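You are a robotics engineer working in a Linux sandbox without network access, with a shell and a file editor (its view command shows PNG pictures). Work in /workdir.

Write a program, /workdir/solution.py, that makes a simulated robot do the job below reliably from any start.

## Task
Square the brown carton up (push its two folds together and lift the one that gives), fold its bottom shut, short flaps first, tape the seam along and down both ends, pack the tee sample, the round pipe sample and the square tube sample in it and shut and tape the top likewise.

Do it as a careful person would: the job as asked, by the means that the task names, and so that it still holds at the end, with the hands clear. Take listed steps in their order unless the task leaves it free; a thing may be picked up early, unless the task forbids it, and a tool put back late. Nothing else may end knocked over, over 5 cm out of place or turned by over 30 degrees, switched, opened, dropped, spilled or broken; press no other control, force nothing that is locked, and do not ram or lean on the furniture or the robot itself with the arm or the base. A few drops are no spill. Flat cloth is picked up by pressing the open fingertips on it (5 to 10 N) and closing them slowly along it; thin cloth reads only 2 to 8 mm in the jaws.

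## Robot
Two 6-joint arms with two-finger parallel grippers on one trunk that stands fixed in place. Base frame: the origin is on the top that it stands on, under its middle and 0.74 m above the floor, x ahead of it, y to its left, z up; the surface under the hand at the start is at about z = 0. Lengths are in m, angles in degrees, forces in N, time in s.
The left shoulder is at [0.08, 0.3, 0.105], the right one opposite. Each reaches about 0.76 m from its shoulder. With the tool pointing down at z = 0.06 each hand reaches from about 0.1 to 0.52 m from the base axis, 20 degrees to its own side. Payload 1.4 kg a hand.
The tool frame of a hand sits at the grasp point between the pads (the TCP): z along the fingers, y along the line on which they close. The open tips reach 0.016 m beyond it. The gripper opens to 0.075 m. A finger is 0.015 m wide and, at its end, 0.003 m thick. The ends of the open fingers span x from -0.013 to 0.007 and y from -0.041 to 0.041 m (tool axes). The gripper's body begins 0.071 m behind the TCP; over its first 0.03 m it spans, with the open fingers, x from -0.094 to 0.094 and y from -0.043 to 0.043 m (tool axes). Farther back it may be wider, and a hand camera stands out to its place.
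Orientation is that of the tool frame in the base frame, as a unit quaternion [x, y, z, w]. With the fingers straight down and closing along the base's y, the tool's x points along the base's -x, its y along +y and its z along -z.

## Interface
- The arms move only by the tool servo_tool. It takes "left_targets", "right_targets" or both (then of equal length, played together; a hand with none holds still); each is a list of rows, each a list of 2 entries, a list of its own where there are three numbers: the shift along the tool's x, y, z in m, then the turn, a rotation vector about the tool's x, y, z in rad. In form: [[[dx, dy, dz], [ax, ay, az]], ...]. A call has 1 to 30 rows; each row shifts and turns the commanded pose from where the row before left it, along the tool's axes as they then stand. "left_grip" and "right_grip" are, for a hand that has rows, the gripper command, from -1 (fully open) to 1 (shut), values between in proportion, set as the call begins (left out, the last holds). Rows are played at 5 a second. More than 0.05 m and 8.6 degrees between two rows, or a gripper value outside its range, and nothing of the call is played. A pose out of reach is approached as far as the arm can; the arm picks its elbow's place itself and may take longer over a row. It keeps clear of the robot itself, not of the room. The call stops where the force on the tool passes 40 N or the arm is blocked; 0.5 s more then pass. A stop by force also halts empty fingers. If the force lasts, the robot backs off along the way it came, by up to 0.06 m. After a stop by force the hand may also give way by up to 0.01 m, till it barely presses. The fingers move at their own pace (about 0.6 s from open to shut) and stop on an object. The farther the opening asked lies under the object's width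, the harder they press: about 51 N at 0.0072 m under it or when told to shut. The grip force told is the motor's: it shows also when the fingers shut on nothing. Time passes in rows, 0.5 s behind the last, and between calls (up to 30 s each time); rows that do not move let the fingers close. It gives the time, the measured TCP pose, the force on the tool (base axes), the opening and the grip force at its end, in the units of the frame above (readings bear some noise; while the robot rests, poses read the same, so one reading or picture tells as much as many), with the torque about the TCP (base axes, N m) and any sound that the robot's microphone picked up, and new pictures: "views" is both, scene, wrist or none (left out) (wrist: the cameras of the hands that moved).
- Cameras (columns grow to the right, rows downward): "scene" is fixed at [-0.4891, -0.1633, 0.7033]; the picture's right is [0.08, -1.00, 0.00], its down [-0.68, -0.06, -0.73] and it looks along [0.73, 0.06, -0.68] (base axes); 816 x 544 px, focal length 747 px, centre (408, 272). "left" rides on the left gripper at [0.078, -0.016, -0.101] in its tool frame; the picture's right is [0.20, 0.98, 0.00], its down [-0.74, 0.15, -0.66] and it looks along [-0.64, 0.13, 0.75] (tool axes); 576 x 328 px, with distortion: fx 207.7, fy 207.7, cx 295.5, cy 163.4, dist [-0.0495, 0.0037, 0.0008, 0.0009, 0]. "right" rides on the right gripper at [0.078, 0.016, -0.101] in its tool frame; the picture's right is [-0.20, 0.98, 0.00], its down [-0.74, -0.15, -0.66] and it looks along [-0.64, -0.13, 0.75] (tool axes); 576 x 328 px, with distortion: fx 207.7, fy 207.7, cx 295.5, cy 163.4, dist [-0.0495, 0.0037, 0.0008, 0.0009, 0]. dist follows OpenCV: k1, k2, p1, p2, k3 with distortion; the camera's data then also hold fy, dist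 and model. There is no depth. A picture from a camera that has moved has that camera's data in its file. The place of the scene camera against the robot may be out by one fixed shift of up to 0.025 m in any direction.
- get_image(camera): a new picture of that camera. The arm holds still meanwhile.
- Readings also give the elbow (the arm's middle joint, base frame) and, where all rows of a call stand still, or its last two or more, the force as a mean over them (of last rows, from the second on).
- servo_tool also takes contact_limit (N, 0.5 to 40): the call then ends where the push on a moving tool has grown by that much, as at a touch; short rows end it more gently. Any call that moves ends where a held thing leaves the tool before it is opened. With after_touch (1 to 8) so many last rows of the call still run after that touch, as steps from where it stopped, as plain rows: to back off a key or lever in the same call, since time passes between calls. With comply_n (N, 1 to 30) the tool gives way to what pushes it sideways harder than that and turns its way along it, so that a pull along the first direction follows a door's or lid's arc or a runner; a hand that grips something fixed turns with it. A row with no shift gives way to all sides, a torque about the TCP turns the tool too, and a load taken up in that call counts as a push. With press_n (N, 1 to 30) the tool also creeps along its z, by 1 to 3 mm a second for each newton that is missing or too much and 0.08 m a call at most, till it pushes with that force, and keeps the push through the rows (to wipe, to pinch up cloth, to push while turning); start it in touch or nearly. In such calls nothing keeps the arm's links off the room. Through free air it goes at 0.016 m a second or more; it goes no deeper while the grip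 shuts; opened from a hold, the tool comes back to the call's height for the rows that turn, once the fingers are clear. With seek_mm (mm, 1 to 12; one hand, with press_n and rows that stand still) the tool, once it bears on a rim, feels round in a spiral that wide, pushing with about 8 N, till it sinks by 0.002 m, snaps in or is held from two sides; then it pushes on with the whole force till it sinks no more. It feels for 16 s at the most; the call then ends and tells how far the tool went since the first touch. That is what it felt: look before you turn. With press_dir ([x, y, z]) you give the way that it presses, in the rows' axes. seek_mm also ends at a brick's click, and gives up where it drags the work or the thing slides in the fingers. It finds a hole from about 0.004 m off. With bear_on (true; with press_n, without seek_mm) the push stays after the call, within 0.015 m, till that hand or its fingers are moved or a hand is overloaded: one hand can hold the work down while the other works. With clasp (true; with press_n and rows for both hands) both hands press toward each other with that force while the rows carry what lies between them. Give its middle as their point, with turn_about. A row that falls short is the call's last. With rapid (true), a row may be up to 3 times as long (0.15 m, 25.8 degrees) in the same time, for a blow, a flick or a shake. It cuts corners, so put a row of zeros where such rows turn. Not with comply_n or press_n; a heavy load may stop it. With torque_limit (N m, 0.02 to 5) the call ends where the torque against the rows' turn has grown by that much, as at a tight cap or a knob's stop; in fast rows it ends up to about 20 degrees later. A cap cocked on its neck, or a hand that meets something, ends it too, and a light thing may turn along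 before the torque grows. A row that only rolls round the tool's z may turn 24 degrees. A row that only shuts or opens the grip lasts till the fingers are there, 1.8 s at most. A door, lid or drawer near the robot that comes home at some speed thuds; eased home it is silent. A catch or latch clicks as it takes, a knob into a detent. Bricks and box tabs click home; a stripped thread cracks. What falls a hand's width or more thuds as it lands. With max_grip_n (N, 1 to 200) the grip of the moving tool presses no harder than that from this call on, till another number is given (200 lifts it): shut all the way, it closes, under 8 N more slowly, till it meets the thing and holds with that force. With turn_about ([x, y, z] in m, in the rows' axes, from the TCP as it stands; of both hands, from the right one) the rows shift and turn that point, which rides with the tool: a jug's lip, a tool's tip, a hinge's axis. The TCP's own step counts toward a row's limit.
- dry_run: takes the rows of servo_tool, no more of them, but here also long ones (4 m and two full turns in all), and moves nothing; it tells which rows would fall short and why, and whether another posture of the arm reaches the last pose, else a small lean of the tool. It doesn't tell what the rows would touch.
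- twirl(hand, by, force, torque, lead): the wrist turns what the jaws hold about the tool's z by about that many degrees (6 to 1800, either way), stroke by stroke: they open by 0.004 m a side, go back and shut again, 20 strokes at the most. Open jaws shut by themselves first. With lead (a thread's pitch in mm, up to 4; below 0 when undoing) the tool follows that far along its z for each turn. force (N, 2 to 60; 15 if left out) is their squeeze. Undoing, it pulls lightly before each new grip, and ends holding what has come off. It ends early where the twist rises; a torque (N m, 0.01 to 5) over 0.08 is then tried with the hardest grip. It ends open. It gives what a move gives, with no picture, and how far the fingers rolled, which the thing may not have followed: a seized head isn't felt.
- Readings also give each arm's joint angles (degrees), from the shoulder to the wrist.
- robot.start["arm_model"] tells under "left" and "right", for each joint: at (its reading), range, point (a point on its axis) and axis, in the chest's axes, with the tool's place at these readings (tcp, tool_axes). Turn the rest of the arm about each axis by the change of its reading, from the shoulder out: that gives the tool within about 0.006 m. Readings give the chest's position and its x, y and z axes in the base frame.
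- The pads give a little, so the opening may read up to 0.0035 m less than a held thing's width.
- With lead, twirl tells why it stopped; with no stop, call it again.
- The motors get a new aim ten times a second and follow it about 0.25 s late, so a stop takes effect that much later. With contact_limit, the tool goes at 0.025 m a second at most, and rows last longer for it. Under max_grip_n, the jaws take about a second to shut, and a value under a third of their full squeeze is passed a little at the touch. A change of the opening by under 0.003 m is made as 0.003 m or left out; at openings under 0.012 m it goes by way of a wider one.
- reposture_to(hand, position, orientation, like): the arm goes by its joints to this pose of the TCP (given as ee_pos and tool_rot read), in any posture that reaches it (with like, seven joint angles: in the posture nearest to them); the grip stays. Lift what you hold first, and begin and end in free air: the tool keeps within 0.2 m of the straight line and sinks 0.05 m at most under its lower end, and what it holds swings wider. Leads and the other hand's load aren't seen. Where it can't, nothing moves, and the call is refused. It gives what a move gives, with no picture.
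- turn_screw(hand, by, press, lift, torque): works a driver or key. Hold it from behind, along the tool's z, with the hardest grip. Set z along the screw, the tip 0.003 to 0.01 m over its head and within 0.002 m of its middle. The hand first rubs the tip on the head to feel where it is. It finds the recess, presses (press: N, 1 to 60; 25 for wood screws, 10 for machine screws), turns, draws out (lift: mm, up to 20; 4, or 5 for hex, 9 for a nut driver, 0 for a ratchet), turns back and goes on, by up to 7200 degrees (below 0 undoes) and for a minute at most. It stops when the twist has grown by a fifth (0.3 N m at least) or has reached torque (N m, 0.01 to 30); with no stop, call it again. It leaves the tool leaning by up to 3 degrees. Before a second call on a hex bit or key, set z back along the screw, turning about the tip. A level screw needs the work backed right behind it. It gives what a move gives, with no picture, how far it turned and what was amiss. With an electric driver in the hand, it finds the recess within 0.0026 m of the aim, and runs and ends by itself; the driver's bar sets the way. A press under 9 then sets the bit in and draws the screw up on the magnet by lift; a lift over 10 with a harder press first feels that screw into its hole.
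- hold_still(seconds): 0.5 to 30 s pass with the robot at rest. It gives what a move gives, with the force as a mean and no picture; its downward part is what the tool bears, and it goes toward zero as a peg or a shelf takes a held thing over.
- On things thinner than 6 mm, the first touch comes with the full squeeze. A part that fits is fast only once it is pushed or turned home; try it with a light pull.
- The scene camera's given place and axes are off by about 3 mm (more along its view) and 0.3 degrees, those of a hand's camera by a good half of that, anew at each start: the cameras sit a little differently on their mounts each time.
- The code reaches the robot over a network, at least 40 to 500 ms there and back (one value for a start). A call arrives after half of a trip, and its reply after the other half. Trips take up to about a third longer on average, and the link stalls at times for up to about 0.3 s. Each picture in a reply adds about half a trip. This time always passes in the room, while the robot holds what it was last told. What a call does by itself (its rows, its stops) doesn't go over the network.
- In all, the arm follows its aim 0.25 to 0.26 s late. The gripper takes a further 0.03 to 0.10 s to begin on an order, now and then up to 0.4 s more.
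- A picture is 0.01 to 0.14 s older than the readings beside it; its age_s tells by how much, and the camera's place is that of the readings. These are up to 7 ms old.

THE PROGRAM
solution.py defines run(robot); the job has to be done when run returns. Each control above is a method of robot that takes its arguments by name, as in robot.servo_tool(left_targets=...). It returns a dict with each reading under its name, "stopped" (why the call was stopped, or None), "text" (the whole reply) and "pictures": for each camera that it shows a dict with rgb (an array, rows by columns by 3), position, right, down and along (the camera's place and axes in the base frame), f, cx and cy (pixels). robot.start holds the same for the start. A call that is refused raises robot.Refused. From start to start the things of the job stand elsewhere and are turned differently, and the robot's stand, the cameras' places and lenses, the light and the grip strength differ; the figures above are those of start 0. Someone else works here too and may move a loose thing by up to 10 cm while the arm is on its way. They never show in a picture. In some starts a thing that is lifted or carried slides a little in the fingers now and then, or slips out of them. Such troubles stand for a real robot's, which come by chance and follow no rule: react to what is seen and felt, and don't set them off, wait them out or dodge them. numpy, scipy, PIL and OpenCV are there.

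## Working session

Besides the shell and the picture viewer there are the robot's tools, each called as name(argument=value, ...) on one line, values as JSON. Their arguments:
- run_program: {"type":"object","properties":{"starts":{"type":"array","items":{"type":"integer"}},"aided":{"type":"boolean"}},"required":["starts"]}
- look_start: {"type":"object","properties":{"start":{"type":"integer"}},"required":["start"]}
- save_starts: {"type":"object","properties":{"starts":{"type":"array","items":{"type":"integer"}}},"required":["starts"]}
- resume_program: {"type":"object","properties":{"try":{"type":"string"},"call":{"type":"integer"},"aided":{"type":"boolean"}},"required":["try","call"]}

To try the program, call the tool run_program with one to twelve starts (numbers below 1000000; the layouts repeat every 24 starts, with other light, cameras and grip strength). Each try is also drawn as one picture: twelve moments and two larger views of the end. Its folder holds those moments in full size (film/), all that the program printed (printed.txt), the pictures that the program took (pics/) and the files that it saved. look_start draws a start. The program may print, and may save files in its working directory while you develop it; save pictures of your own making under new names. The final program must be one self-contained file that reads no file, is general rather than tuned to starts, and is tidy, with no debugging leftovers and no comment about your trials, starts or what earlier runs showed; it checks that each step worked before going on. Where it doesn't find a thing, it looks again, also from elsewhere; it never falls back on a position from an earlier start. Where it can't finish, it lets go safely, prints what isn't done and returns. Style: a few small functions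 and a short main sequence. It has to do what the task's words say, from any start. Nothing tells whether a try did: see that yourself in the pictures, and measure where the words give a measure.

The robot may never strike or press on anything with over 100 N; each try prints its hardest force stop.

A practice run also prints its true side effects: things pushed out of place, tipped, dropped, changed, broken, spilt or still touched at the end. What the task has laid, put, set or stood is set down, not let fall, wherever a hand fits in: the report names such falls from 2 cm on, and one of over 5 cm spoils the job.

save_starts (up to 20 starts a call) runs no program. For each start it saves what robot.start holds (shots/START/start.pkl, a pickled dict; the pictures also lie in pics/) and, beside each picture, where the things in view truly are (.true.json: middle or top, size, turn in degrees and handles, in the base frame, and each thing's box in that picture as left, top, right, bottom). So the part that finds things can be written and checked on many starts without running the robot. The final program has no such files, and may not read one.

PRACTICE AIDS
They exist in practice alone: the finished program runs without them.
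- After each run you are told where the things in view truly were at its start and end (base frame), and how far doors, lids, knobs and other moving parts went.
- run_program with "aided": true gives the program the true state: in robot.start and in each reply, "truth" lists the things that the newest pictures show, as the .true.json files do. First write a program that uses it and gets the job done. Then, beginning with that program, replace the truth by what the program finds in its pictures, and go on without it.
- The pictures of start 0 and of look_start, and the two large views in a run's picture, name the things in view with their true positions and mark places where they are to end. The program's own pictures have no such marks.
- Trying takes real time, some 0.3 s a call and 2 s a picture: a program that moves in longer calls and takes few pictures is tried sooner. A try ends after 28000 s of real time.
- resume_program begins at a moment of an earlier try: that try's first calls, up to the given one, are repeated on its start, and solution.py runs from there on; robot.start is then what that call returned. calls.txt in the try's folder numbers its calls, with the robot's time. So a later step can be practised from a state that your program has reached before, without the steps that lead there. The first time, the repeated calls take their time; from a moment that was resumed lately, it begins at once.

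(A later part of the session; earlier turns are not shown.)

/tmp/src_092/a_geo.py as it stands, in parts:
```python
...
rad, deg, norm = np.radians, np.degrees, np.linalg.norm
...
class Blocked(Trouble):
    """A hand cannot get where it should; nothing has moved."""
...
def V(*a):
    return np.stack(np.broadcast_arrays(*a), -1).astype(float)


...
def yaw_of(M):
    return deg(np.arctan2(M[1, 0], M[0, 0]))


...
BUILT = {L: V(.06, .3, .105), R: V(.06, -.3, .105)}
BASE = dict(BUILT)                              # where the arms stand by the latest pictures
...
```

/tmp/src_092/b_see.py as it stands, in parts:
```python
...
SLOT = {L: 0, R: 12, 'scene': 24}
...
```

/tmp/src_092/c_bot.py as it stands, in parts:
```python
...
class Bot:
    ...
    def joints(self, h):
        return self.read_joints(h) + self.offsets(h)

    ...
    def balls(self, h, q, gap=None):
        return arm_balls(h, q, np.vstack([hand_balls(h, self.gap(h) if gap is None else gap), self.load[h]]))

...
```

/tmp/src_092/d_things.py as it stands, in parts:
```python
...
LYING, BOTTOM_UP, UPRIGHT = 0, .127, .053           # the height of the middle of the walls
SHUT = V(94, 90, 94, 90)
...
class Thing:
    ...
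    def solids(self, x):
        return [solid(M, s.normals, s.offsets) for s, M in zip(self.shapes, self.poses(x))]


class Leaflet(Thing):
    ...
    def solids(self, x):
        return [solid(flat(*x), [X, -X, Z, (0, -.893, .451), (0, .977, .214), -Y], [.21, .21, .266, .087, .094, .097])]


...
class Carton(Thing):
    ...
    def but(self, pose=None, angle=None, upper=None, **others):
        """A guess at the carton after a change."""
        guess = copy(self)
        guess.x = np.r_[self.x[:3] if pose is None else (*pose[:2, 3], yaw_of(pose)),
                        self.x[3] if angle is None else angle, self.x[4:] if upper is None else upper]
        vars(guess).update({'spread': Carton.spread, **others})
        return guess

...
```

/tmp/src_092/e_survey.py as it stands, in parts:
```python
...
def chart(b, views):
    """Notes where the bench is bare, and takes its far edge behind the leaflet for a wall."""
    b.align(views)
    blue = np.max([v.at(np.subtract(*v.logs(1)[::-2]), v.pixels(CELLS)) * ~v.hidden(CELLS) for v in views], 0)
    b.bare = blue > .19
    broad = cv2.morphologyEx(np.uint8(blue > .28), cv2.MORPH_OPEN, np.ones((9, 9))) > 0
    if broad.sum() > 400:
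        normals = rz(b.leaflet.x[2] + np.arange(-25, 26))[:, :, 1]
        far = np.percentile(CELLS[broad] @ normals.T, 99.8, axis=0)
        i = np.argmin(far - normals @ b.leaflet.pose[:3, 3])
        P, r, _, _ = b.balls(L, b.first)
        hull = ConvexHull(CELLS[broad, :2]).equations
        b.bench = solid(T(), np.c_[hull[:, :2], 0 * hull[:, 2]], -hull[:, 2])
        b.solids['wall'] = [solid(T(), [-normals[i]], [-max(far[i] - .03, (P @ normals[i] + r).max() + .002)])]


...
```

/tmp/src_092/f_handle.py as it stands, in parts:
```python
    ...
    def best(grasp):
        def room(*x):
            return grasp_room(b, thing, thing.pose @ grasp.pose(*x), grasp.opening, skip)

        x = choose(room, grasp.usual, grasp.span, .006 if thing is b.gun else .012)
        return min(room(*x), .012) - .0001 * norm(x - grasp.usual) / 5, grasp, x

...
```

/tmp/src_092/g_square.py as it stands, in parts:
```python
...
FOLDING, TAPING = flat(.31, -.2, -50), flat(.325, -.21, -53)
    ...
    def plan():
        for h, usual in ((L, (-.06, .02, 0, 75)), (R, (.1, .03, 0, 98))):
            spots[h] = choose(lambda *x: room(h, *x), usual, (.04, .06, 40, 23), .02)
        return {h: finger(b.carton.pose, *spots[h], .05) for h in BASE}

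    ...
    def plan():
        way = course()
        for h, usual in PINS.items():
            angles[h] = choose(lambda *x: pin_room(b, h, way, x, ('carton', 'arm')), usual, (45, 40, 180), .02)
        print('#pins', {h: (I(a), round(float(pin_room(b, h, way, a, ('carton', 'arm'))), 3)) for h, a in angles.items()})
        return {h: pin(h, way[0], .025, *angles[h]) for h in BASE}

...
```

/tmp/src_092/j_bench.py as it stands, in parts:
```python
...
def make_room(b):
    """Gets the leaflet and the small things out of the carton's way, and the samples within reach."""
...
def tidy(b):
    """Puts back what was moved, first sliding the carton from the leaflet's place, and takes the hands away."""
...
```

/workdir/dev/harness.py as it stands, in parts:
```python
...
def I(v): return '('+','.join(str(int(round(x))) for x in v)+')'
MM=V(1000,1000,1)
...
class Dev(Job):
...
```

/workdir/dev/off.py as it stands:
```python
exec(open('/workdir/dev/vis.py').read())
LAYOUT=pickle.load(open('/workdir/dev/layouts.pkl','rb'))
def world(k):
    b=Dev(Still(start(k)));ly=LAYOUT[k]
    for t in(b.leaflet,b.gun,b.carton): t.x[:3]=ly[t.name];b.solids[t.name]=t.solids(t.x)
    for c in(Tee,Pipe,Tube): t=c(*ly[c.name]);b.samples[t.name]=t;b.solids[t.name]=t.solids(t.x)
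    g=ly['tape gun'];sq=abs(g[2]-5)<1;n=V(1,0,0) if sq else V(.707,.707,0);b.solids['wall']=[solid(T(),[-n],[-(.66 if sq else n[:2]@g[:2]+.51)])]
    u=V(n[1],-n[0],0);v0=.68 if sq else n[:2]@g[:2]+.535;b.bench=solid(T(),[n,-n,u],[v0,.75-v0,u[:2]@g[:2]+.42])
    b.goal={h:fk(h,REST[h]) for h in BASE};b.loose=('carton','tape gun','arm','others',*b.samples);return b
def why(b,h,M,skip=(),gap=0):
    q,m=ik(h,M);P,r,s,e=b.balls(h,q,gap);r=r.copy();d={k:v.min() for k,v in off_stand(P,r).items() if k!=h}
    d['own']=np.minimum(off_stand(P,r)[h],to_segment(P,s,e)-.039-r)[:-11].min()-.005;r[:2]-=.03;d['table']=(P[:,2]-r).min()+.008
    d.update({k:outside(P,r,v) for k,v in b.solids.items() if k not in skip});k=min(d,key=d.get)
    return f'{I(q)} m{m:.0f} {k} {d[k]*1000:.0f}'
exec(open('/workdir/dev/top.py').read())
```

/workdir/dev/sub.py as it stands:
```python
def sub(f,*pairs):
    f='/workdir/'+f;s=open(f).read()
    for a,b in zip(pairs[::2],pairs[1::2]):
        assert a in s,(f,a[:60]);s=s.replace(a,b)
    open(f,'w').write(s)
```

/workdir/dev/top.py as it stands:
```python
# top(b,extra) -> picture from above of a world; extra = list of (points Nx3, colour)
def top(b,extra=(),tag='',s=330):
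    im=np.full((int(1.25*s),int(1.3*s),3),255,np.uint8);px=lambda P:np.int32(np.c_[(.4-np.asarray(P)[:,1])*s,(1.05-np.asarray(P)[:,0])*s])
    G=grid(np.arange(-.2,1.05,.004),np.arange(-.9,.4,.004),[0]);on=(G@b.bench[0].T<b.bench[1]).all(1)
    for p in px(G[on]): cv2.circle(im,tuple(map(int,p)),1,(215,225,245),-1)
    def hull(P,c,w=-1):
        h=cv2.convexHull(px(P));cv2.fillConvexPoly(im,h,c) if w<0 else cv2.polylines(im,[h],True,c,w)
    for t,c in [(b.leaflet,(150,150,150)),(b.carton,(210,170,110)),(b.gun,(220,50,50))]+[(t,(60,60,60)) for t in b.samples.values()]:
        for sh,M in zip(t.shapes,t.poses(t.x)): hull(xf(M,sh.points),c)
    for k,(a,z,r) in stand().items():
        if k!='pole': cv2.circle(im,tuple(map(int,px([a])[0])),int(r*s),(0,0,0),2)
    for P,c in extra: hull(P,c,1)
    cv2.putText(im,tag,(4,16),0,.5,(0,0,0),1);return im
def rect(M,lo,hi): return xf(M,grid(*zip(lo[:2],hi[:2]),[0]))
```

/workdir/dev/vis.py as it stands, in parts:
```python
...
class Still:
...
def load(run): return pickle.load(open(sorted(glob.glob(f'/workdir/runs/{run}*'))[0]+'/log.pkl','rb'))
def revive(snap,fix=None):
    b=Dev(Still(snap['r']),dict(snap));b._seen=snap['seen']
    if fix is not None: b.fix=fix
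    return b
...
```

```bash
cd /workdir && cat > dev/wallq2.py <<'E'
exec(open('/workdir/dev/off.py').read())
for d in sorted(glob.glob('/workdir/runs/092*'))[:12]:
    k=int(d.split('start')[1])%24;g=LAYOUT[k]['tape gun'];sq=abs(g[2]-5)<1;n=V(1,0,0) if sq else V(.707,.707,0)
    lg=pickle.load(open(d+'/log.pkl','rb'));best={}
    for e in lg['log']:
        c=Dev(Still(e['r']));c.fix=e['fix'];BASE.update({h:BUILT[h]+c.fix[SLOT[h]+6:][:3] for h in BASE})
        P,r,_,_=c.balls(L,c.joints(L));x=P@n+r-n[:2]@g[:2]
        for i in np.where(x>.485)[0]:
            if x[i]>best.get(i,(0,))[0]: best[i]=(x[i],e['n'],P[i],r[i])
    print(d[-12:],*[f"b{i}:{v[0]*1000:.0f}#{v[1]}{I(v[2]*1000)}r{v[3]*1000:.0f}" for i,v in sorted(best.items())])
E
timeout 570 python3 dev/wallq2.py
```

```text
s/092_start0 b2:486#1(305,337,222)r26 b4:498#1(325,320,272)r35
s/092_start1 b0:487#5(302,291,287)r11 b2:508#1(315,286,187)r26 b4:534#1(358,268,220)r35 b5:499#1(358,218,220)r35 b8:512#1(344,244,286)r40 b9:515#1(344,244,313)r42 b10:516#1(346,244,387)r42 b16:488#1(309,251,384)r35
/092_start13 b0:486#5(304,289,287)r11 b2:507#1(318,284,171)r26 b4:534#1(360,267,205)r35 b5:498#1(359,217,206)r35 b8:511#1(344,243,272)r40 b9:513#1(345,243,298)r42 b10:514#1(345,243,372)r42 b16:486#1(308,250,371)r35
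/092_start14 b2:504#1(406,260,156)r26 b4:530#1(449,242,190)r35 b5:494#1(448,192,191)r35 b8:507#1(433,219,256)r40 b9:510#1(434,219,283)r42 b10:524#51(273,400,315)r42
/092_start17 b2:487#4(284,360,219)r26 b4:499#4(304,343,269)r35
/092_start19 b2:502#1(319,276,165)r26 b4:527#1(359,258,201)r35 b5:490#1(357,208,202)r35 b8:501#1(339,235,267)r40 b9:503#1(338,235,293)r42 b10:501#1(334,236,367)r42
/092_start20 b2:506#1(407,263,174)r26 b4:532#1(449,245,208)r35 b5:497#1(449,195,208)r35 b8:509#1(434,221,274)r40 b9:512#1(435,221,300)r42 b10:512#1(436,221,374)r42 b11:502#1549(146,472,254)r58
/092_start23 b0:487#4(304,291,285)r11 b2:507#1(317,284,165)r26 b4:533#1(360,266,199)r35 b5:498#1(359,216,199)r35 b8:511#1(344,242,265)r40 b9:513#1(344,243,291)r42 b10:513#1(345,243,365)r42 b16:485#1(308,250,366)r35
/092_start28 b2:487#1(306,337,222)r26 b4:498#1(326,320,273)r35
s/092_start3 b2:487#1(305,337,223)r26 b4:498#1(326,321,273)r35
s/092_start7 b2:486#1(306,337,222)r26 b4:498#1(326,320,273)r35
s/092_start9 b2:506#1(317,283,156)r26 b4:532#1(359,265,189)r35 b5:497#1(359,215,190)r35 b8:509#1(344,241,256)r40 b9:512#1(344,242,282)r42 b10:512#1(345,241,356)r42
```

View /workdir/runs/092_start14/film/00_0s.png

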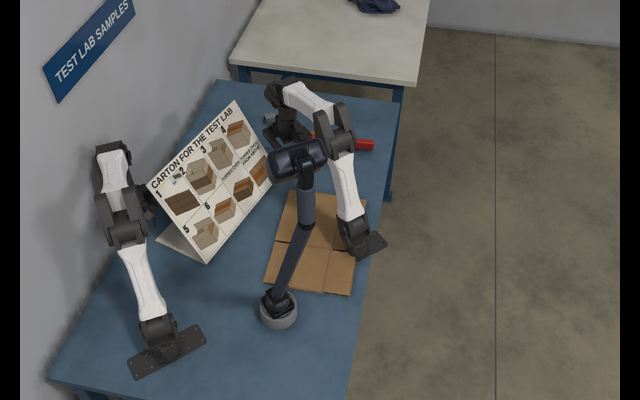

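```bash
cd /workdir && cat > dev/wallq3.py <<'E'
exec(open('/workdir/dev/off.py').read())
from scipy.optimize import linprog
for d in sorted(glob.glob('/workdir/runs/09[012]*')+glob.glob('/workdir/runs/08[6-9]*')):
    k=int(d.split('start')[1])%24;g=LAYOUT[k]['tape gun'];sq=abs(g[2]-5)<1;n=V(1,0,0) if sq else V(.707,.707,0)
    try: s=pickle.load(open(d+'/log.pkl','rb'))['marks'].get('s0')
    except Exception: continue
    if not s: continue
    b=revive(s);N,o=b.solids['wall'][0];m=-N[0];r=linprog(-m[:2],b.bench[0][:,:2],b.bench[1],bounds=(None,None));far=-r.fun
    p=V(.3,.35,0);print(d[-12:].split('/')[-1],int((far-m@p+n@p-n[:2]@g[:2])*1000),f'{deg(np.arctan2(m[1],m[0])):.0f}',end=' | ')
E
timeout 570 python3 dev/wallq3.py; python3 - <<'E'
import cv2,glob
im=cv2.imread('/workdir/runs/092_start14/film/11_2624s.png');print(im.shape)
a=cv2.resize(im[190:340,20:220],None,fx=4,fy=4,interpolation=cv2.INTER_CUBIC)
im=cv2.imread('/workdir/runs/092_start14/film/10_2604s.png')
b=cv2.resize(im[50:200,220:420],None,fx=4,fy=4,interpolation=cv2.INTER_CUBIC)
import numpy as np
cv2.imwrite('/workdir/viz/a.png',np.uint8(255*(np.hstack([a,b])/255)**.6))
E
```

```text
086_start0 539 46 | 086_start1 540 45 | 086_start11 544 -1 | 086_start13 534 46 | 086_start2 534 46 | 086_start23 535 45 | 086_start3 537 45 | 086_start4 540 46 | 086_start5 530 47 | 086_start6 527 47 | 086_start9 533 46 | 087_start0 534 46 | 087_start1 538 44 | 087_start10 553 -1 | 087_start13 544 45 | 087_start16 537 46 | 087_start19 534 45 | 087_start2 530 46 | 087_start20 534 46 | 087_start3 536 45 | 087_start4 533 46 | 087_start6 527 47 | 087_start9 472 53 | 088_start0 533 47 | 088_start11 537 0 | 088_start12 537 45 | 088_start14 544 46 | 088_start15 549 44 | 088_start17 540 45 | 088_start18 536 45 | 088_start20 533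 46 | 088_start4 531 46 | 088_start5 528 46 | 088_start7 533 46 | 088_start8 530 46 | 091_start1 543 44 | 091_start10 536 -1 | 091_start12 533 45 | 091_start13 536 47 | 091_start16 540 46 | 091_start19 529 45 | 091_start2 531 46 | 091_start22 529 0 | 091_start23 534 45 | 091_start3 534 45 | 091_start6 528 47 | 091_start9 530 46 | 092_start0 533 46 | 092_start1 538 45 | 092_start13 538 45 | 092_start14 534 46 | 092_start17 532 46 | 092_start19 531 45 | 092_start20 535 46 | 092_start23 535 45 | 092_start28 536 46 | 092_start3 536 45 | 092_start7 529 46 | 092_start9 530 45 | (400, 640, 3)
```

View /workdir/viz/a.png

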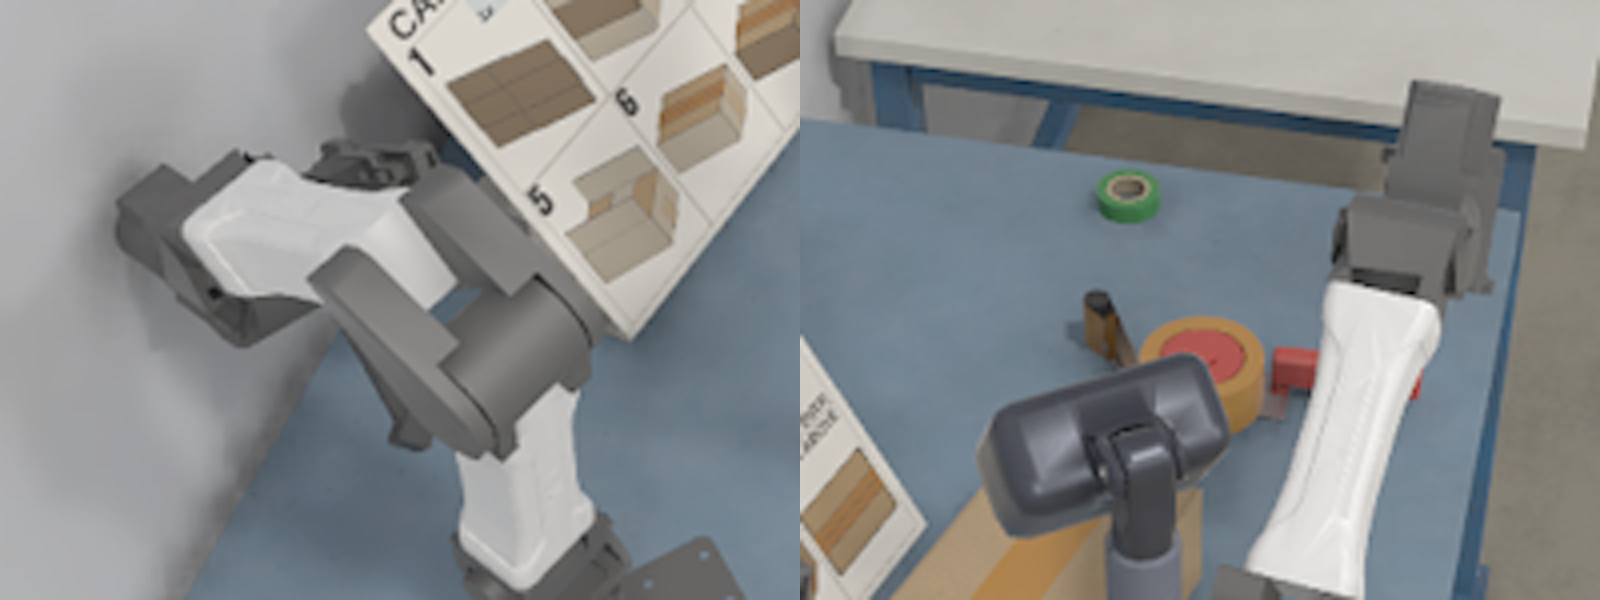

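```bash
cd /workdir && python3 - <<'E'
exec(open('dev/sub.py').read())
sub('src/e_survey.py',"""        P, r, _, _ = b.balls(L, b.first)
""","""        P, r, _, _ = b.balls(L, b.joints(L))
        reached = np.r_[P @ normals[i] + r + .002, b.balls(L, b.first)[0] @ normals[i]].max()
""","[-max(far[i] - .03, (P @ normals[i] + r).max() + .002)]","[-max(far[i] - .033, reached)]")
E
cat dev/lib.py | head -20
cat > dev/leafq.py <<'E'
exec(open('/workdir/dev/off.py').read())
import io,contextlib
class Stop(Exception): pass
def approach(b,t,plan,gaps=()):
    f=io.StringIO()
    with contextlib.redirect_stdout(f): g=plan()
    s=f.getvalue().strip();print('  ',s[9:],[why(b,h,M,('leaflet',),.04) for h,M in g.items()],end='')
    x=eval(s[s.index('('):s.index(')')+1]);b.leaflet.x=V(x[0]/1000,x[1]/1000,x[2]);b.solids['leaflet']=b.leaflet.solids(b.leaflet.x);raise Blocked('x')
def draw_near(b,zone): raise Stop
def slide(b,goal): print('   slide',I(goal[:2,3]*1000),int(yaw_of(goal)),end='');b.carton=b.carton.but(goal);b.solids['carton']=b.carton.solids(b.carton.x)
def see(b,t,**k): return t
for k in map(int,sys.argv[1].split(',')):
    b=world(k);N,o=b.solids['wall'][0]
    if abs(N[0,1])>.1: b.solids['wall']=[(N,o+.008)]
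    b.mark=lambda n:0;home=b.leaflet.x.copy();print(k,'home',I(home*MM),end='')
    with suppress(Stop): make_room(b)
    print()
    if norm((b.leaflet.x-home)*(1,1,.001))>.002:
        b.leaflet.home=home;b.carton=b.carton.but(TAPING,90,upper=SHUT,lower=SHUT,height=UPRIGHT);b.solids['carton']=b.carton.solids(b.carton.x)
        for n in b.samples: del b.solids[n]
        print('    back',end='')
        with suppress(Blocked,Trouble): tidy(b)
        print()
E
(python3 dev/leafq.py 0,1,2,3,4,5,6,7,8,9,10,11 > /tmp/l1.txt 2>&1 & python3 dev/leafq.py 12,13,14,15,16,17,18,19,20,22,23 > /tmp/l2.txt 2>&1; wait); cat /tmp/l1.txt /tmp/l2.txt | cut -c1-330
```

```text
import sys,json,os,glob,pickle,time
for f in sorted(glob.glob('/workdir/src/[a-y]_*.py')): exec(open(f).read())
np.set_printoptions(precision=4,suppress=True,linewidth=200)
def I(v): return '('+','.join(str(int(round(x))) for x in v)+')'
def start(s): return pickle.load(open(f'/workdir/shots/{s}/start.pkl','rb'))
def things(s,c): return {t['name']:t for t in json.load(open(f'/workdir/shots/{s}/pics/000_{c}.true.json'))['things']}
def truth(s): return {**things(s,'scene'),**things(s,'left'),**things(s,'right')}
def loadpic(path):
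    p={k:(np.array(v) if isinstance(v,list) else v) for k,v in json.load(open(path[:-4]+'.json')).items()}
    p['rgb']=cv2.imread(path)[:,:,::-1].copy();return p
def tile(ims,n,path='/workdir/viz/a.png',scale=1):
    h=max(i.shape[0] for i in ims);w=max(i.shape[1] for i in ims)
    ims=[cv2.copyMakeBorder(i,0,h-i.shape[0],0,w-i.shape[1],0) for i in ims]
    while len(ims)%n: ims.append(ims[0]*0)
    o=np.vstack([np.hstack(ims[i:i+n]) for i in range(0,len(ims),n)])
    if scale!=1:o=cv2.resize(o,None,fx=scale,fy=scale,interpolation=cv2.INTER_AREA if scale<1 else cv2.INTER_CUBIC)
    cv2.imwrite(path,o)
LAY=[s for s in range(24) if s!=21]
def campose(p): return T(p['position'],Rotation.from_matrix(np.stack([p['right'],p['down'],p['along']],1)).as_matrix())
def proj(pic,K,P):
0 home (404,40,-44)
1 home (499,-42,-54)
2 home (356,50,-33)   left 14 (476,15,-33,131,24) 0.02 ['(-118,-52,149,79,-69,-114) m4 wall 2']
    back   left 0 (353,48,-25,136,18) 0.021 ['(-30,-57,164,-1,11,-25) m11 own 60']
3 home (404,44,-45)
4 home (403,41,-44)   left 0 (417,109,-39,208,26) 0.011 ['(18,-42,132,57,63,25) m25 own 20']
    back   left 0 (401,40,-40,203,23) 0.022 ['(41,-31,128,83,70,62) m5 own 2']
5 home (406,42,-45)
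6 home (396,66,-40)
7 home (404,41,-44)
8 home (404,41,-44)
9 home (422,34,-35)   left 0 (387,61,-36,227,22) -0.007 ['(1,-60,140,36,43,-10) m16 own 36']
    back   left 0 (420,34,-38,223,21) 0.021 ['(29,-58,135,65,66,21) m7 own 2']
10 home (473,-237,-94)   left 0 (492,62,-69,93,19) 0.019 ['(-20,41,76,42,72,39) m16 table 48']
    back   slide (240,-124) -53   left 0 (473,-237,-95,107,16) 0.023 ['(23,24,103,84,73,95) m4 table 53']
11 home (479,-259,-97)   left 0 (464,41,-59,130,14) 0.02 ['(-20,50,57,47,76,35) m12 table 68']
    back   slide (251,-122) -53   left 0 (479,-259,-97,130,15) 0.024 ['(20,-10,136,39,76,46) m12 own 68']
12 home (466,17,-43)   left 0 (428,113,-45,167,22) 0.026 ['(0,-43,149,14,49,-5) m26 own 39']
    back   left 0 (464,20,-41,169,18) 0.023 ['(42,-19,132,83,73,79) m5 own 3']
13 home (392,36,-32)
14 home (440,-40,-61)   left 0 (453,43,-53,140,14) 0.02 ['(2,-25,151,-4,66,3) m22 wall 50']
    back   slide (300,-198) -56   left 0 (440,-40,-61,130,15) 0.029 ['(19,-29,151,20,73,23) m15 own 28']
15 home (512,-60,-39)   left 0 (505,40,-44,123,16) 0.022 ['(-35,-26,161,-30,11,-25) m14 table 66']
    back   left 0 (512,-60,-39,130,15) 0.032 ['(6,-34,160,-13,54,-8) m15 wall 51']
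16 home (406,-22,-41)   left 0 (442,42,-45,158,20) 0.019 ['(-32,-67,159,17,17,-23) m16 own 31']
    back   slide (302,-217) -58   left 0 (406,-20,-41,155,16) 0.02 ['(14,-51,156,18,63,2) m19 own 2']
17 home (475,77,-49)
18 home (404,43,-45)
19 home (356,-46,-47)   left 0 (453,30,-45,164,16) 0.021 ['(-41,-78,161,22,13,-24) m7 own 21']
    back   slide (229,-224) -63   left 0 (355,-46,-47,160,16) 0.02 ['(9,-48,156,10,58,-3) m19 own 18']
20 home (358,43,-30)   left 0 (412,64,-30,114,28) 0.011 ['(-95,-76,158,44,-45,-57) m3 wall 3']
    back   left 0 (360,41,-27,134,28) 0.024 ['(-29,-77,157,35,13,-24) m4 own 3']
22 home (480,-94,-106)   right 14 (487,165,-108,122,15) 0.021 ['(-30,22,104,83,-75,-91) m5 round pipe sample 18']
    back   slide (216,-125) -54   right 0 (475,-83,-119,169,22) -0.011 ['(16,9,109,14,-60,-9) m28 carton 10']
23 home (330,8,-58)   left 0 (441,29,-46,190,28) 0.011 ['(19,-31,128,85,65,62) m3 own 0']
    back   slide (238,-204) -60   left 0 (339,2,-62,182,21) 0.02 ['(11,-42,144,29,61,8) m27 wall 17']
```

```bash
cd /workdir && sed -i 's/o+.008/o+.018/' dev/leafq.py && (python3 dev/leafq.py 2,4,9,12,14 > /tmp/l1.txt 2>&1 & python3 dev/leafq.py 15,16,19,20,23 > /tmp/l2.txt 2>&1; wait); cat /tmp/l1.txt /tmp/l2.txt | cut -c1-330; for s in 1 13 7 23; do echo == $s; grep -E "TROUBLE|>>|cover|#tint" runs/092_start$s/printed.txt | cut -c1-210; done
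```

```text
2 home (356,50,-33)   left 14 (446,34,-42,103,24) 0.016 ['(-119,-49,153,71,-68,-114) m4 wall 2']
    back   left 0 (358,48,-24,145,17) 0.023 ['(3,-59,161,12,51,-9) m14 own 5']
4 home (403,41,-44)   left 0 (391,67,-43,227,21) 0.007 ['(23,-44,132,56,67,24) m21 own 25']
    backTraceback (most recent call last):
  File "<string>", line 35, in call
AttributeError: 'Still' object has no attribute 'servo_tool'

During handling of the above exception, another exception occurred:

Traceback (most recent call last):
  File "/workdir/dev/leafq.py", line 22, in <module>
    with suppress(Blocked,Trouble): tidy(b)
                                    ~~~~^^^
  File "<string>", line 235, in tidy
  File "<string>", line 9, in withdraw
  File "<string>", line 302, in travel
  File "<string>", line 322, in set_out
  File "<string>", line 55, in play
  File "<string>", line 132, in play
  File "<string>", line 40, in call
  File "<string>", line 36, in call
AttributeError: 'Still' object has no attribute 'Refused'
15 home (512,-60,-39)   left 0 (479,55,-44,129,17) 0.026 ['(-34,-27,159,-26,12,-24) m16 table 73']
    back   left 0 (512,-60,-39,130,15) 0.024 ['(12,-42,161,-1,60,-3) m14 own 23']
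16 home (406,-22,-41)   left 0 (432,40,-46,189,16) 0.016 ['(-27,-68,156,17,21,-22) m15 own 35']
    back   slide (302,-217) -58   left 0 (406,-23,-41,171,16) 0.022 ['(17,-49,152,24,66,7) m22 own 2']
19 home (356,-46,-47)   left 0 (435,37,-45,183,12) 0.017 ['(-38,-81,161,21,14,-25) m5 own 23']
    back   slide (229,-224) -63   left 0 (356,-46,-48,167,16) 0.021 ['(14,-53,155,19,63,1) m20 own 2']
20 home (358,43,-30)   left 0 (475,71,-44,121,28) -0.002 ['(-93,-76,156,45,-44,-56) m2 wall -2']
    back   left 0 (360,42,-25,142,15) 0.021 ['(19,-40,156,9,66,6) m19 own 19']
23 home (330,8,-58)   left 0 (437,10,-43,193,28) 0.002 ['(20,-30,127,86,66,63) m2 own 1']
    back   slide (238,-204) -60   left 0 (334,-2,-61,196,21) 0.021 ['(1,-49,145,23,50,-5) m30 wall 32']
== 1
#tint (-99,-99,-99,-99,7,6,6,6,7,7,6,7,7,7,6,7,7,7,6,7,7,7,6,6,7)
#tint (-99,-99,-99,-99,7,6,6,6,7,7,6,7,7,7,6,7,7,7,6,7,7,7,6,6,7)
#tint (4,4,4,4,7,6,6,6,7,7,6,7,7,7,6,7,7,7,6,7,7,7,6,6,7)
#tint (4,4,4,4,7,6,6,6,7,7,6,7,7,7,6,7,7,7,6,7,7,7,6,6,7)
#tint (4,4,4,4,7,6,6,6,7,7,6,7,7,7,6,7,7,7,6,7,7,7,6,6,7)
   >>#960 ['stopped in row 1 (right hand): the held thing left the tool; the commanded pose is now the measured one']
TROUBLE #962 stopped in row 1 (right hand): the held thing left the tool; the commanded pose is now the measured one ['<lambda>:2347', 'pack:2324', 'fetch:2313', 'bring_closer:2216', 'put:1362', 'bring:1220', '
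   >>#1255 ['stopped in row 12 (right hand): the forc..ol passed its limit at 42 N (the readings are from after the stop); the commanded pose is now the measured one']
TROUBLE #1257 stopped in row 12 (right hand): the force on the tool passed its limit at 42 N (the readings are from after the stop); the commanded pose is now the measured one ['shut:1893', 'fold_against:1787',
   >>#1456 ['stopped in row 2 (left hand): the arm was blocked (hand on something outside); the commanded pose is now the measured one']
TROUBLE #1458 stopped in row 2 (left hand): the arm was blocked (hand on something outside); the commanded pose is now the measured one ['shut:1895', 'fold_held:1848', 'bear:672', 'move:646', 'play:2469']
#tint (-99,-99,-99,-99,7,7,7,7,6,7,7,6,7,7,7,7,7,7,7,7,7,7,6,6,6)
#tint (-99,-99,-99,-99,7,7,7,7,6,7,7,6,7,7,7,7,7,7,7,7,7,7,6,6,6)
#tint (4,5,4,4,9,7,8,7,7,7,7,6,7,7,7,7,7,7,7,7,7,7,6,6,6)
#tint (4,5,4,4,9,7,8,7,7,7,7,6,7,7,7,7,7,7,7,7,7,7,6,6,6)
#tint (4,5,4,4,9,7,8,7,7,7,7,6,7,7,7,7,7,7,7,7,7,7,6,6,6)
== 13
#tint (-99,-99,-99,-99,6,7,6,7,7,6,7,7,7,6,7,7,6,6,7,7,7,7,7,7,7)
#tint (-99,-99,-99,-99,6,7,6,7,7,6,7,7,7,6,7,7,6,6,7,7,7,7,7,7,7)
#tint (4,4,4,5,6,7,6,7,7,6,7,7,7,6,7,7,7,6,7,7,7,7,7,7,7)
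#tint (4,4,4,5,6,7,6,7,7,6,7,7,7,6,7,7,7,6,7,7,7,7,7,7,7)
#tint (4,4,4,5,6,7,6,7,7,6,7,7,7,6,7,7,7,6,7,7,7,7,7,7,7)
   >>#1022 ["right hand out of reach, approached as far as the arm can: row 1 (row 1: the arm can't take that pose from this posture; short by 0.0 m and 3.0 degrees)"]
TROUBLE #1437 no free way for the left hand ['tape:2056', 'withdraw:1209', 'travel:800', 'set_out:815']
#tint (-99,-99,-99,-99,2,3,3,3,3,4,4,4,4,0,0,0,0,0,0,0,0,0,-99,-99,-99)
#tint (-99,-99,-99,-99,2,3,3,3,3,4,4,4,4,0,0,0,0,0,0,0,0,0,0,0,0)
#tint (5,5,5,5,4,4,5,5,6,6,5,5,4,0,0,0,0,0,0,0,0,0,0,0,0)
#tint (5,5,5,5,4,4,5,5,6,6,5,5,4,0,0,0,0,0,0,0,0,0,0,0,0)
#tint (5,5,5,5,4,4,5,5,6,6,5,5,4,0,0,0,0,0,0,0,0,0,0,0,0)
TROUBLE #1613 no free way for the left hand ['tape:2056', 'withdraw:1209', 'travel:800', 'set_out:815']
#tint (-99,-99,-99,-99,2,3,3,3,3,4,4,4,3,0,0,2,4,7,7,7,7,-99,-99,-99,-99)
#tint (-99,-99,-99,-99,2,3,3,3,3,4,4,4,3,0,0,2,4,7,7,7,7,7,6,6,6)
#tint (5,4,5,5,5,4,5,6,6,6,5,6,3,0,0,4,6,7,7,7,7,7,6,6,6)
#tint (5,4,5,5,5,4,5,6,6,6,5,6,3,0,0,4,6,7,7,7,7,7,6,6,6)
#tint (5,4,5,5,5,4,5,6,6,6,5,6,3,0,0,4,6,7,7,7,7,7,6,6,6)
== 7
   >>#89 ['stopped in row 5 (right hand): the arm was blocked; the commanded pose is now the measured one']
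   >>#92 ['stopped in row 4 (right hand): the arm was blocked; the commanded pose is now the measured one']
   >>#95 ['stopped in row 4 (right hand): the arm was blocked; the commanded pose is now the measured one']
#tint (-99,-99,-99,-99,6,5,5,5,6,6,6,5,6,6,6,6,6,6,6,6,5,7,7,7,7)
#tint (-99,-99,-99,-99,6,5,5,5,6,6,6,5,6,6,6,6,6,6,6,6,5,7,7,7,7)
#tint (5,5,5,5,6,5,5,6,6,6,6,6,6,6,6,6,6,6,6,6,5,7,7,7,7)
#tint (5,5,5,5,6,5,5,6,6,6,6,6,6,6,6,6,6,6,6,6,5,7,7,7,7)
#tint (5,5,5,5,6,5,5,6,6,6,6,6,6,6,6,6,6,6,6,6,5,7,7,7,7)
#tint (-99,-99,-99,-99,6,6,6,6,6,6,6,6,6,6,6,6,6,6,6,6,5,-99,-99,-99,-99)
#tint (-99,-99,-99,-99,6,6,6,6,6,6,6,6,6,6,6,6,6,6,6,6,5,0,0,0,0)
#tint (8,8,8,9,6,6,7,7,8,6,6,6,6,6,6,6,6,6,6,6,5,0,0,0,0)
#tint (8,8,8,9,6,6,7,7,8,6,6,6,6,6,6,6,6,6,6,6,5,0,0,0,0)
#tint (8,8,8,9,6,6,7,7,8,6,6,6,6,6,6,6,6,6,6,6,5,0,0,0,0)
TROUBLE #1396 the tape does not cover the seam []
#tint (-99,-99,-99,-99,7,6,6,5,6,6,6,6,6,6,6,6,6,7,6,6,6,-99,-99,-99,-99)
#tint (-99,-99,-99,-99,7,6,6,6,6,6,6,6,6,6,6,6,6,7,6,6,6,0,0,0,0)
#tint (8,8,9,10,7,6,7,7,7,7,6,6,6,6,6,6,6,7,6,6,6,0,0,0,0)
#tint (8,8,9,10,7,6,7,7,7,7,6,6,6,6,6,6,6,7,6,6,6,0,0,0,0)
#tint (8,8,9,10,7,6,7,7,7,7,6,6,6,6,6,6,6,7,6,6,6,0,0,0,0)
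#tint (-99,-99,-99,-99,6,6,6,6,6,6,6,6,6,6,6,6,6,6,6,6,7,-99,-99,-99,-99)
#tint (-99,-99,-99,-99,6,6,6,6,6,6,6,7,6,6,6,6,6,6,6,6,7,7,6,6,6)
#tint (8,8,8,9,6,7,7,7,7,6,6,7,6,6,6,6,6,6,6,6,7,7,6,6,6)
#tint (8,8,8,9,6,7,7,7,7,6,6,7,6,6,6,6,6,6,6,6,7,7,6,6,6)
#tint (8,8,8,9,6,7,7,7,7,6,6,7,6,6,6,6,6,6,6,6,7,7,6,6,6)
== 23
   >>#100 ['stopped in row 5 (right hand): the arm was blocked; the commanded pose is now the measured one']
#tint (-99,-99,-99,-99,6,6,6,6,6,6,6,6,6,6,6,6,7,6,6,6,7,7,7,7,3)
#tint (-99,-99,-99,-99,6,6,6,6,6,6,6,6,6,6,6,6,7,6,6,6,7,7,7,7,3)
#tint (4,4,4,5,6,7,8,8,7,7,8,8,7,7,7,7,7,6,6,6,7,7,7,7,3)
#tint (4,4,4,5,6,7,8,8,7,7,8,8,7,7,7,7,7,6,6,6,7,7,7,7,3)
#tint (4,4,4,5,6,7,8,8,7,7,8,8,7,7,7,7,7,6,6,6,7,7,7,7,3)
#tint (-99,-99,-99,-99,6,6,7,6,6,6,6,6,5,0,0,0,0,0,0,0,0,-1,-99,-99,-99)
#tint (-99,-99,-99,-99,6,6,7,6,6,6,6,6,5,0,0,0,0,0,0,0,0,0,0,0,0)
#tint (5,5,5,5,9,8,8,8,8,8,7,7,6,0,0,0,0,0,0,0,0,0,0,0,0)
#tint (5,5,5,5,9,8,8,8,8,8,7,7,6,0,0,0,0,0,0,0,0,0,0,0,0)
#tint (5,5,5,5,9,8,8,8,8,8,7,7,6,0,0,0,0,0,0,0,0,0,0,0,0)
TROUBLE #1505 the tape does not cover the seam []
#tint (-99,-99,-99,-99,6,6,6,6,6,6,6,6,5,0,0,0,0,0,0,0,0,-1,-99,-99,-99)
#tint (-99,-99,-99,-99,6,6,6,6,6,6,6,6,5,0,0,0,0,0,0,0,0,0,0,0,0)
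#tint (5,5,5,5,8,7,7,7,6,6,6,6,5,0,0,0,0,0,0,0,0,0,0,0,0)
#tint (5,5,5,5,8,7,7,7,6,6,6,6,5,0,0,0,0,0,0,0,0,0,0,0,0)
#tint (5,5,5,5,8,7,7,7,6,6,6,6,5,0,0,0,0,0,0,0,0,0,0,0,0)
#tint (-99,-99,-99,-99,7,6,6,6,6,6,6,6,6,0,0,5,7,6,7,7,7,3,-99,-99,-99)
#tint (-99,-99,-99,-99,7,6,6,7,6,6,6,6,6,0,0,5,7,6,7,7,7,6,6,6,6)
#tint (5,5,5,5,9,8,8,8,8,7,7,7,6,0,0,5,7,6,7,7,7,6,6,6,6)
#tint (5,5,5,5,9,8,8,8,8,7,7,7,6,0,0,5,7,6,7,7,7,6,6,6,6)
#tint (5,5,5,5,9,8,8,8,8,7,7,7,6,0,0,5,7,6,7,7,7,6,6,6,6)
```

```bash
cd /workdir && cat src/i_tape.py src/k_pack.py
```

```text
# ---------------------------------------------------------------- taping

ROLLER = T((.141, -.05, .029), rz(-5))      # on the gun
RIM = LONG + WALL + .0125                   # where the roller runs on an end wall


def seam(c):
    """The frame of the seam: x runs from the right end, where the tape starts, to the left one."""
    return c.pose @ T(Z * (c.height + HINGE[FAR] + WALL / 2), rz(180))


def gun_at(Q, x, z, slope):
    """The gun with its roller at x and z of the seam Q, and its handle leading and rising by slope."""
    return Q @ T((x, 0, z), ry(-slope) @ frame(Y, -X)) @ inv(ROLLER)


def check_hold(b):
    """Looks how the gun sits in the fingers."""
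    load, b.load[R] = b.load[R], NOTHING
    views, b.load[R] = b.look(), load
    held = Held(b.pose(R), *b.held)
    share, x, _, _ = locate(b, held, views, held.x, .02)
    print('#hold', round(share, 2), I(x * V(1000, 1000, 1000, 1, 1, 1)))
    if share < .3 or b.gap(R) < .015:
        raise Trouble('the tape gun has slipped')
    b.held = b.gun, held.slipped(x)


def hold_seam(b):
    """The open left hand presses both long flaps flat, and leans against the gun that is to come."""
    c = b.carton
    b.move(L, on_top(c, -.04, 0, .045, 0, 42), .01)
    for z, ahead, down, gap in ((.025, 0, 4, .06), (.01, .5, 10, .049), (0, 2, 14, .042)):
        b.push[L] = [(c.pose[:3, :3] @ V(ahead, 0, -down), END)]
        b.play({L: line(b.goal[L], on_top(c, -.04, 0, z, 0, 45), .004)}, {L: jaws(gap)})
    b.bear(L, c.pose[:3, :3] @ V(3, 0, -17 if c.height == UPRIGHT else -19))
    b.say('hold', L)
    b.carton = see(b, c.but(upper=np.full(4, 90)))


def hold_aside(b):
    """The left hand makes way for the gun, and holds the carton down by its far edge."""
    c = b.carton
    b.relax(L)
    b.move(L, on_top(c, -.04, 0, .03, 0, 45), .01)
    angles = choose(lambda *x: b.fit(L, [on_top(c, -.035, .06, z, *x) for z in (0, .03)], ('carton', 'arm')),
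                    (-48, 40), (12, 10), .004)
    print('#aside', I(angles))
    b.move(L, on_top(c, -.035, .06, .03, *angles), grip=1)
    b.settle(L)
    b.move(L, on_top(c, -.035, .06, 0, *angles), .008)
    b.press(L, c.pose[:3, :3] @ V(-1.2, 0, -8))
    b.bear(L, c.pose[:3, :3] @ V(-2.5, 0, -16))
    b.say('side', L)


def stroke(b):
    """Rolls the tape up the right end, along the seam and down the left end, and tilts the gun to cut it."""
    def roll(x, z, slope, ahead=0, down=0):
        b.push[R] = [(Q[:3, 0] * ahead - Z * down, roller)]
        b.play({R: line(b.goal[R], gun_at(Q @ T(steer), x, z, slope) @ inv(hold), .006, 3)})
        b.gunsay(Q, (x, z, slope, ahead, down), roller)
        x, y, z = xf(inv(Q) @ b.pose(R), roller)
        if abs(y) > .025 or (abs(x) < .1 and z < -.012):
            raise Trouble('the tape gun is off its way')
        steer[1] = np.clip(steer[1] - .6 * y, -.015, .015)
        return x, z

    Q, hold, steer = seam(b.carton) @ T(Y * -.004 * (b.carton.height == BOTTOM_UP)), b.held[1], np.zeros(3)
    roller = xf(hold, ROLLER[:3, 3])
    for ahead in (0, 2.5, 5, 5):
        roll(-RIM, -.06, 93, ahead)
    for z in (-.045, -.028):
        wall = roll(-RIM, z, 92, 5, -2)[0]
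    for up in np.arange(-.016, .03, .004):
        x, z = roll(wall, up, 90, 4.5, -2)
        if x > wall + .012 and z > -.005:
            break
    z = roll(max(x + .004, -.105), z, 86, 2, 5)[1]
    z = roll(-.085, z, 80, 0, 9)[1]
    x, z = roll(-.06, z, 72, 0, 10)
    hold_aside(b)
    b.mark('aside')
    aim = -.06
    while x < .085 and aim < .13:
        aim += np.clip((.095 - x) / 2, .008, .028)
        x, z = roll(aim, z, 66 - 120 * aim, 0, 10)
    for aim in np.arange(aim, .17, .005):
        if roll(aim, z, 54, 0, 5.5)[1] < z - .003:
            break
    z -= .0125
    roll(RIM + .002, z, 44)
    for first in np.arange(.002, .03, .004):
        if roll(RIM, z - first, 38, -2)[1] < z - .005:
            break
    for depth in (first, max(first, .03), .06):
        roll(RIM, z - depth, 38, -4.5, depth > first)
    for slope in (46, 54, 60, 66, 72):
        roll(RIM, z - .06, slope, -4.5)
        if 'snap' in b.now['text']:
            break
    roll(RIM + .025, z - .06, slope)
    roll(RIM + .025, .045, 66)
    b.relax(L, R)
    b.move(L, backed(b.goal[L], .022), .012)


def bare(b, views):
    """Where the tape belongs, from end to end: 1 where the views show none, 0 where they do, else not a number."""
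    Q, leg = seam(b.carton), np.linspace(-.04, -.008, 4)
    P = np.vstack([V(-.114, 0, leg), V(np.linspace(-.1, .1, 17), 0, 0), V(.114, 0, leg[::-1])])
    normals = np.where(P[:, 2:] < 0, X * np.sign(P[:, :1]), Z) @ Q[:3, :3].T
    across = xf(Q, P + V(-.05, -.01, .01, .05)[:, None, None] * Y)
    votes = []
    for view in views:
        view.screens = []
        r, _, blue = view.logs(1)
        tint, rays = view.at(r - blue, view.pixels(across)), view.pose[:3, 3] - across[1]
        clear = ~view.hidden(across) & (tint > .27) & ((rays * normals).sum(1) > .25 * norm(rays, axis=1))
        strip, card = (np.where(clear[k], tint[k], np.nan) for k in ([1, 2], [0, 3]))
        votes.append(np.fmax(*strip) - np.fmin(*card) - abs(np.nan_to_num(card[0] - card[1])))
    print('#tint', I(np.nan_to_num(np.fmax.reduce(votes), nan=-9.9) * 10))
    return np.heaviside(.14 - np.fmax.reduce(votes), 0)


def taped(b):
    """Whether the tape runs along the seam and down both ends."""
    b.carton = see(b, *[b.carton.but(upper=(94, a, 94, a)) for a in (90, 53)])
    Q, views = seam(b.carton), b.look()
    for h, x, way in ((L, .114, -X - Z * .7), (R, -.114, X - Z * .7), (L, .04, -Z), (R, -.04, -Z)):
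        if np.isnan(bare(b, views)[slice(12, None) if h == L else slice(13)]).any():
            with suppress(Blocked):
                b.peer(h, xf(Q, (x, 0, -.02)), Q[:3, :3] @ way, .22)
                views += b.look(h, 'scene')
    parts = np.split(bare(b, views), (4, 10, 15, 21))
    return b.carton.x[4 + NEAR] > 80 and all((part == 0).sum() >= max(1, (part == 1).sum()) for part in parts)


def tape(b):
    """Tapes the seam on top. After the second one the gun goes back where it was found."""
    if b.carton.x[4 + NEAR] > 80 and taped(b):
        return
    slide(b, TAPING)
    pick(b, b.gun)
    rest = b.gun.home if b.carton.height == UPRIGHT else b.gun.x
    approach(b, b.carton, lambda: {R: gun_at(seam(b.carton), -.16, -.06, 93) @ inv(b.held[1]),
                                   L: on_top(b.carton, -.045, 0, .07, 0, 36)}, {L: .071})
    b.settle(L, R)
    check_hold(b)
    b.gunsay(seam(b.carton), (0,) * 5, xf(b.held[1], ROLLER[:3, 3]))
    b.move(R, gun_at(seam(b.carton), -.16, -.06, 93) @ inv(b.held[1]))
    hold_seam(b)
    b.settle(R)
    b.mark('held')
    stroke(b)
    withdraw(b, L)
    put(b, free_spot(b, rest, (.02, .02, 12))[0])
    b.mark('put')
    if not taped(b):
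        raise Trouble('the tape does not cover the seam')


# ---------------------------------------------------------------- packing

BERTHS = {Tee: (.047, 10), Pipe: (-.047, 0), Tube: (.005, 0)}     # across the carton, and how the hand leans there


def fetch(b, thing):
    """Takes a sample straight from above. One that lies too far off for that is first set down nearer."""
    for _ in range(3):
        see(b, thing, least=.5)
        if best_grasp(b, thing, True)[0] > .002:
            return pick(b, thing, True)
        if best_grasp(b, thing, skip=(Gun.name, *b.samples))[0] < -.002:
            draw_near(b)
        bring_closer(b, thing)
    raise Trouble(f'the {thing.name} cannot be taken from above')


def pack(b, kind):
    """Sets a sample down in the middle of the carton's length, where the short flaps will pass over it."""
    def inside(y, z, lean):
        return b.carton.pose @ T((0, y, z), rx(lean) @ pointing(0, 90))

    thing, (y, lean) = b.samples[kind.name], BERTHS[kind]
    withdraw(b, L)
    fetch(b, thing)
    approach(b, b.carton, lambda: {R: inside(.005, .24, 19)})
    b.settle(R)
    M = inside(y, .007, lean) @ T(-b.held[1][:3, 3] * (0, 1, 1))
    way = [inside(.005, .24, 19), inside(.005, .17, 8), inside(0, .125, 0), shift(M, Z * .045)]
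    for pose in way:
        b.move(R, pose, .015)
        b.settle(R)
        b.say('in', R)
    lower(b, M)
    if dist(b.pose(R), M)[0] > .016:
        raise Trouble(f'the {thing.name} does not go down into the carton')
    release(b, .009)
    del b.samples[thing.name], b.solids[thing.name]
    for pose in way[::-1]:
        b.move(R, pose, .015)
```

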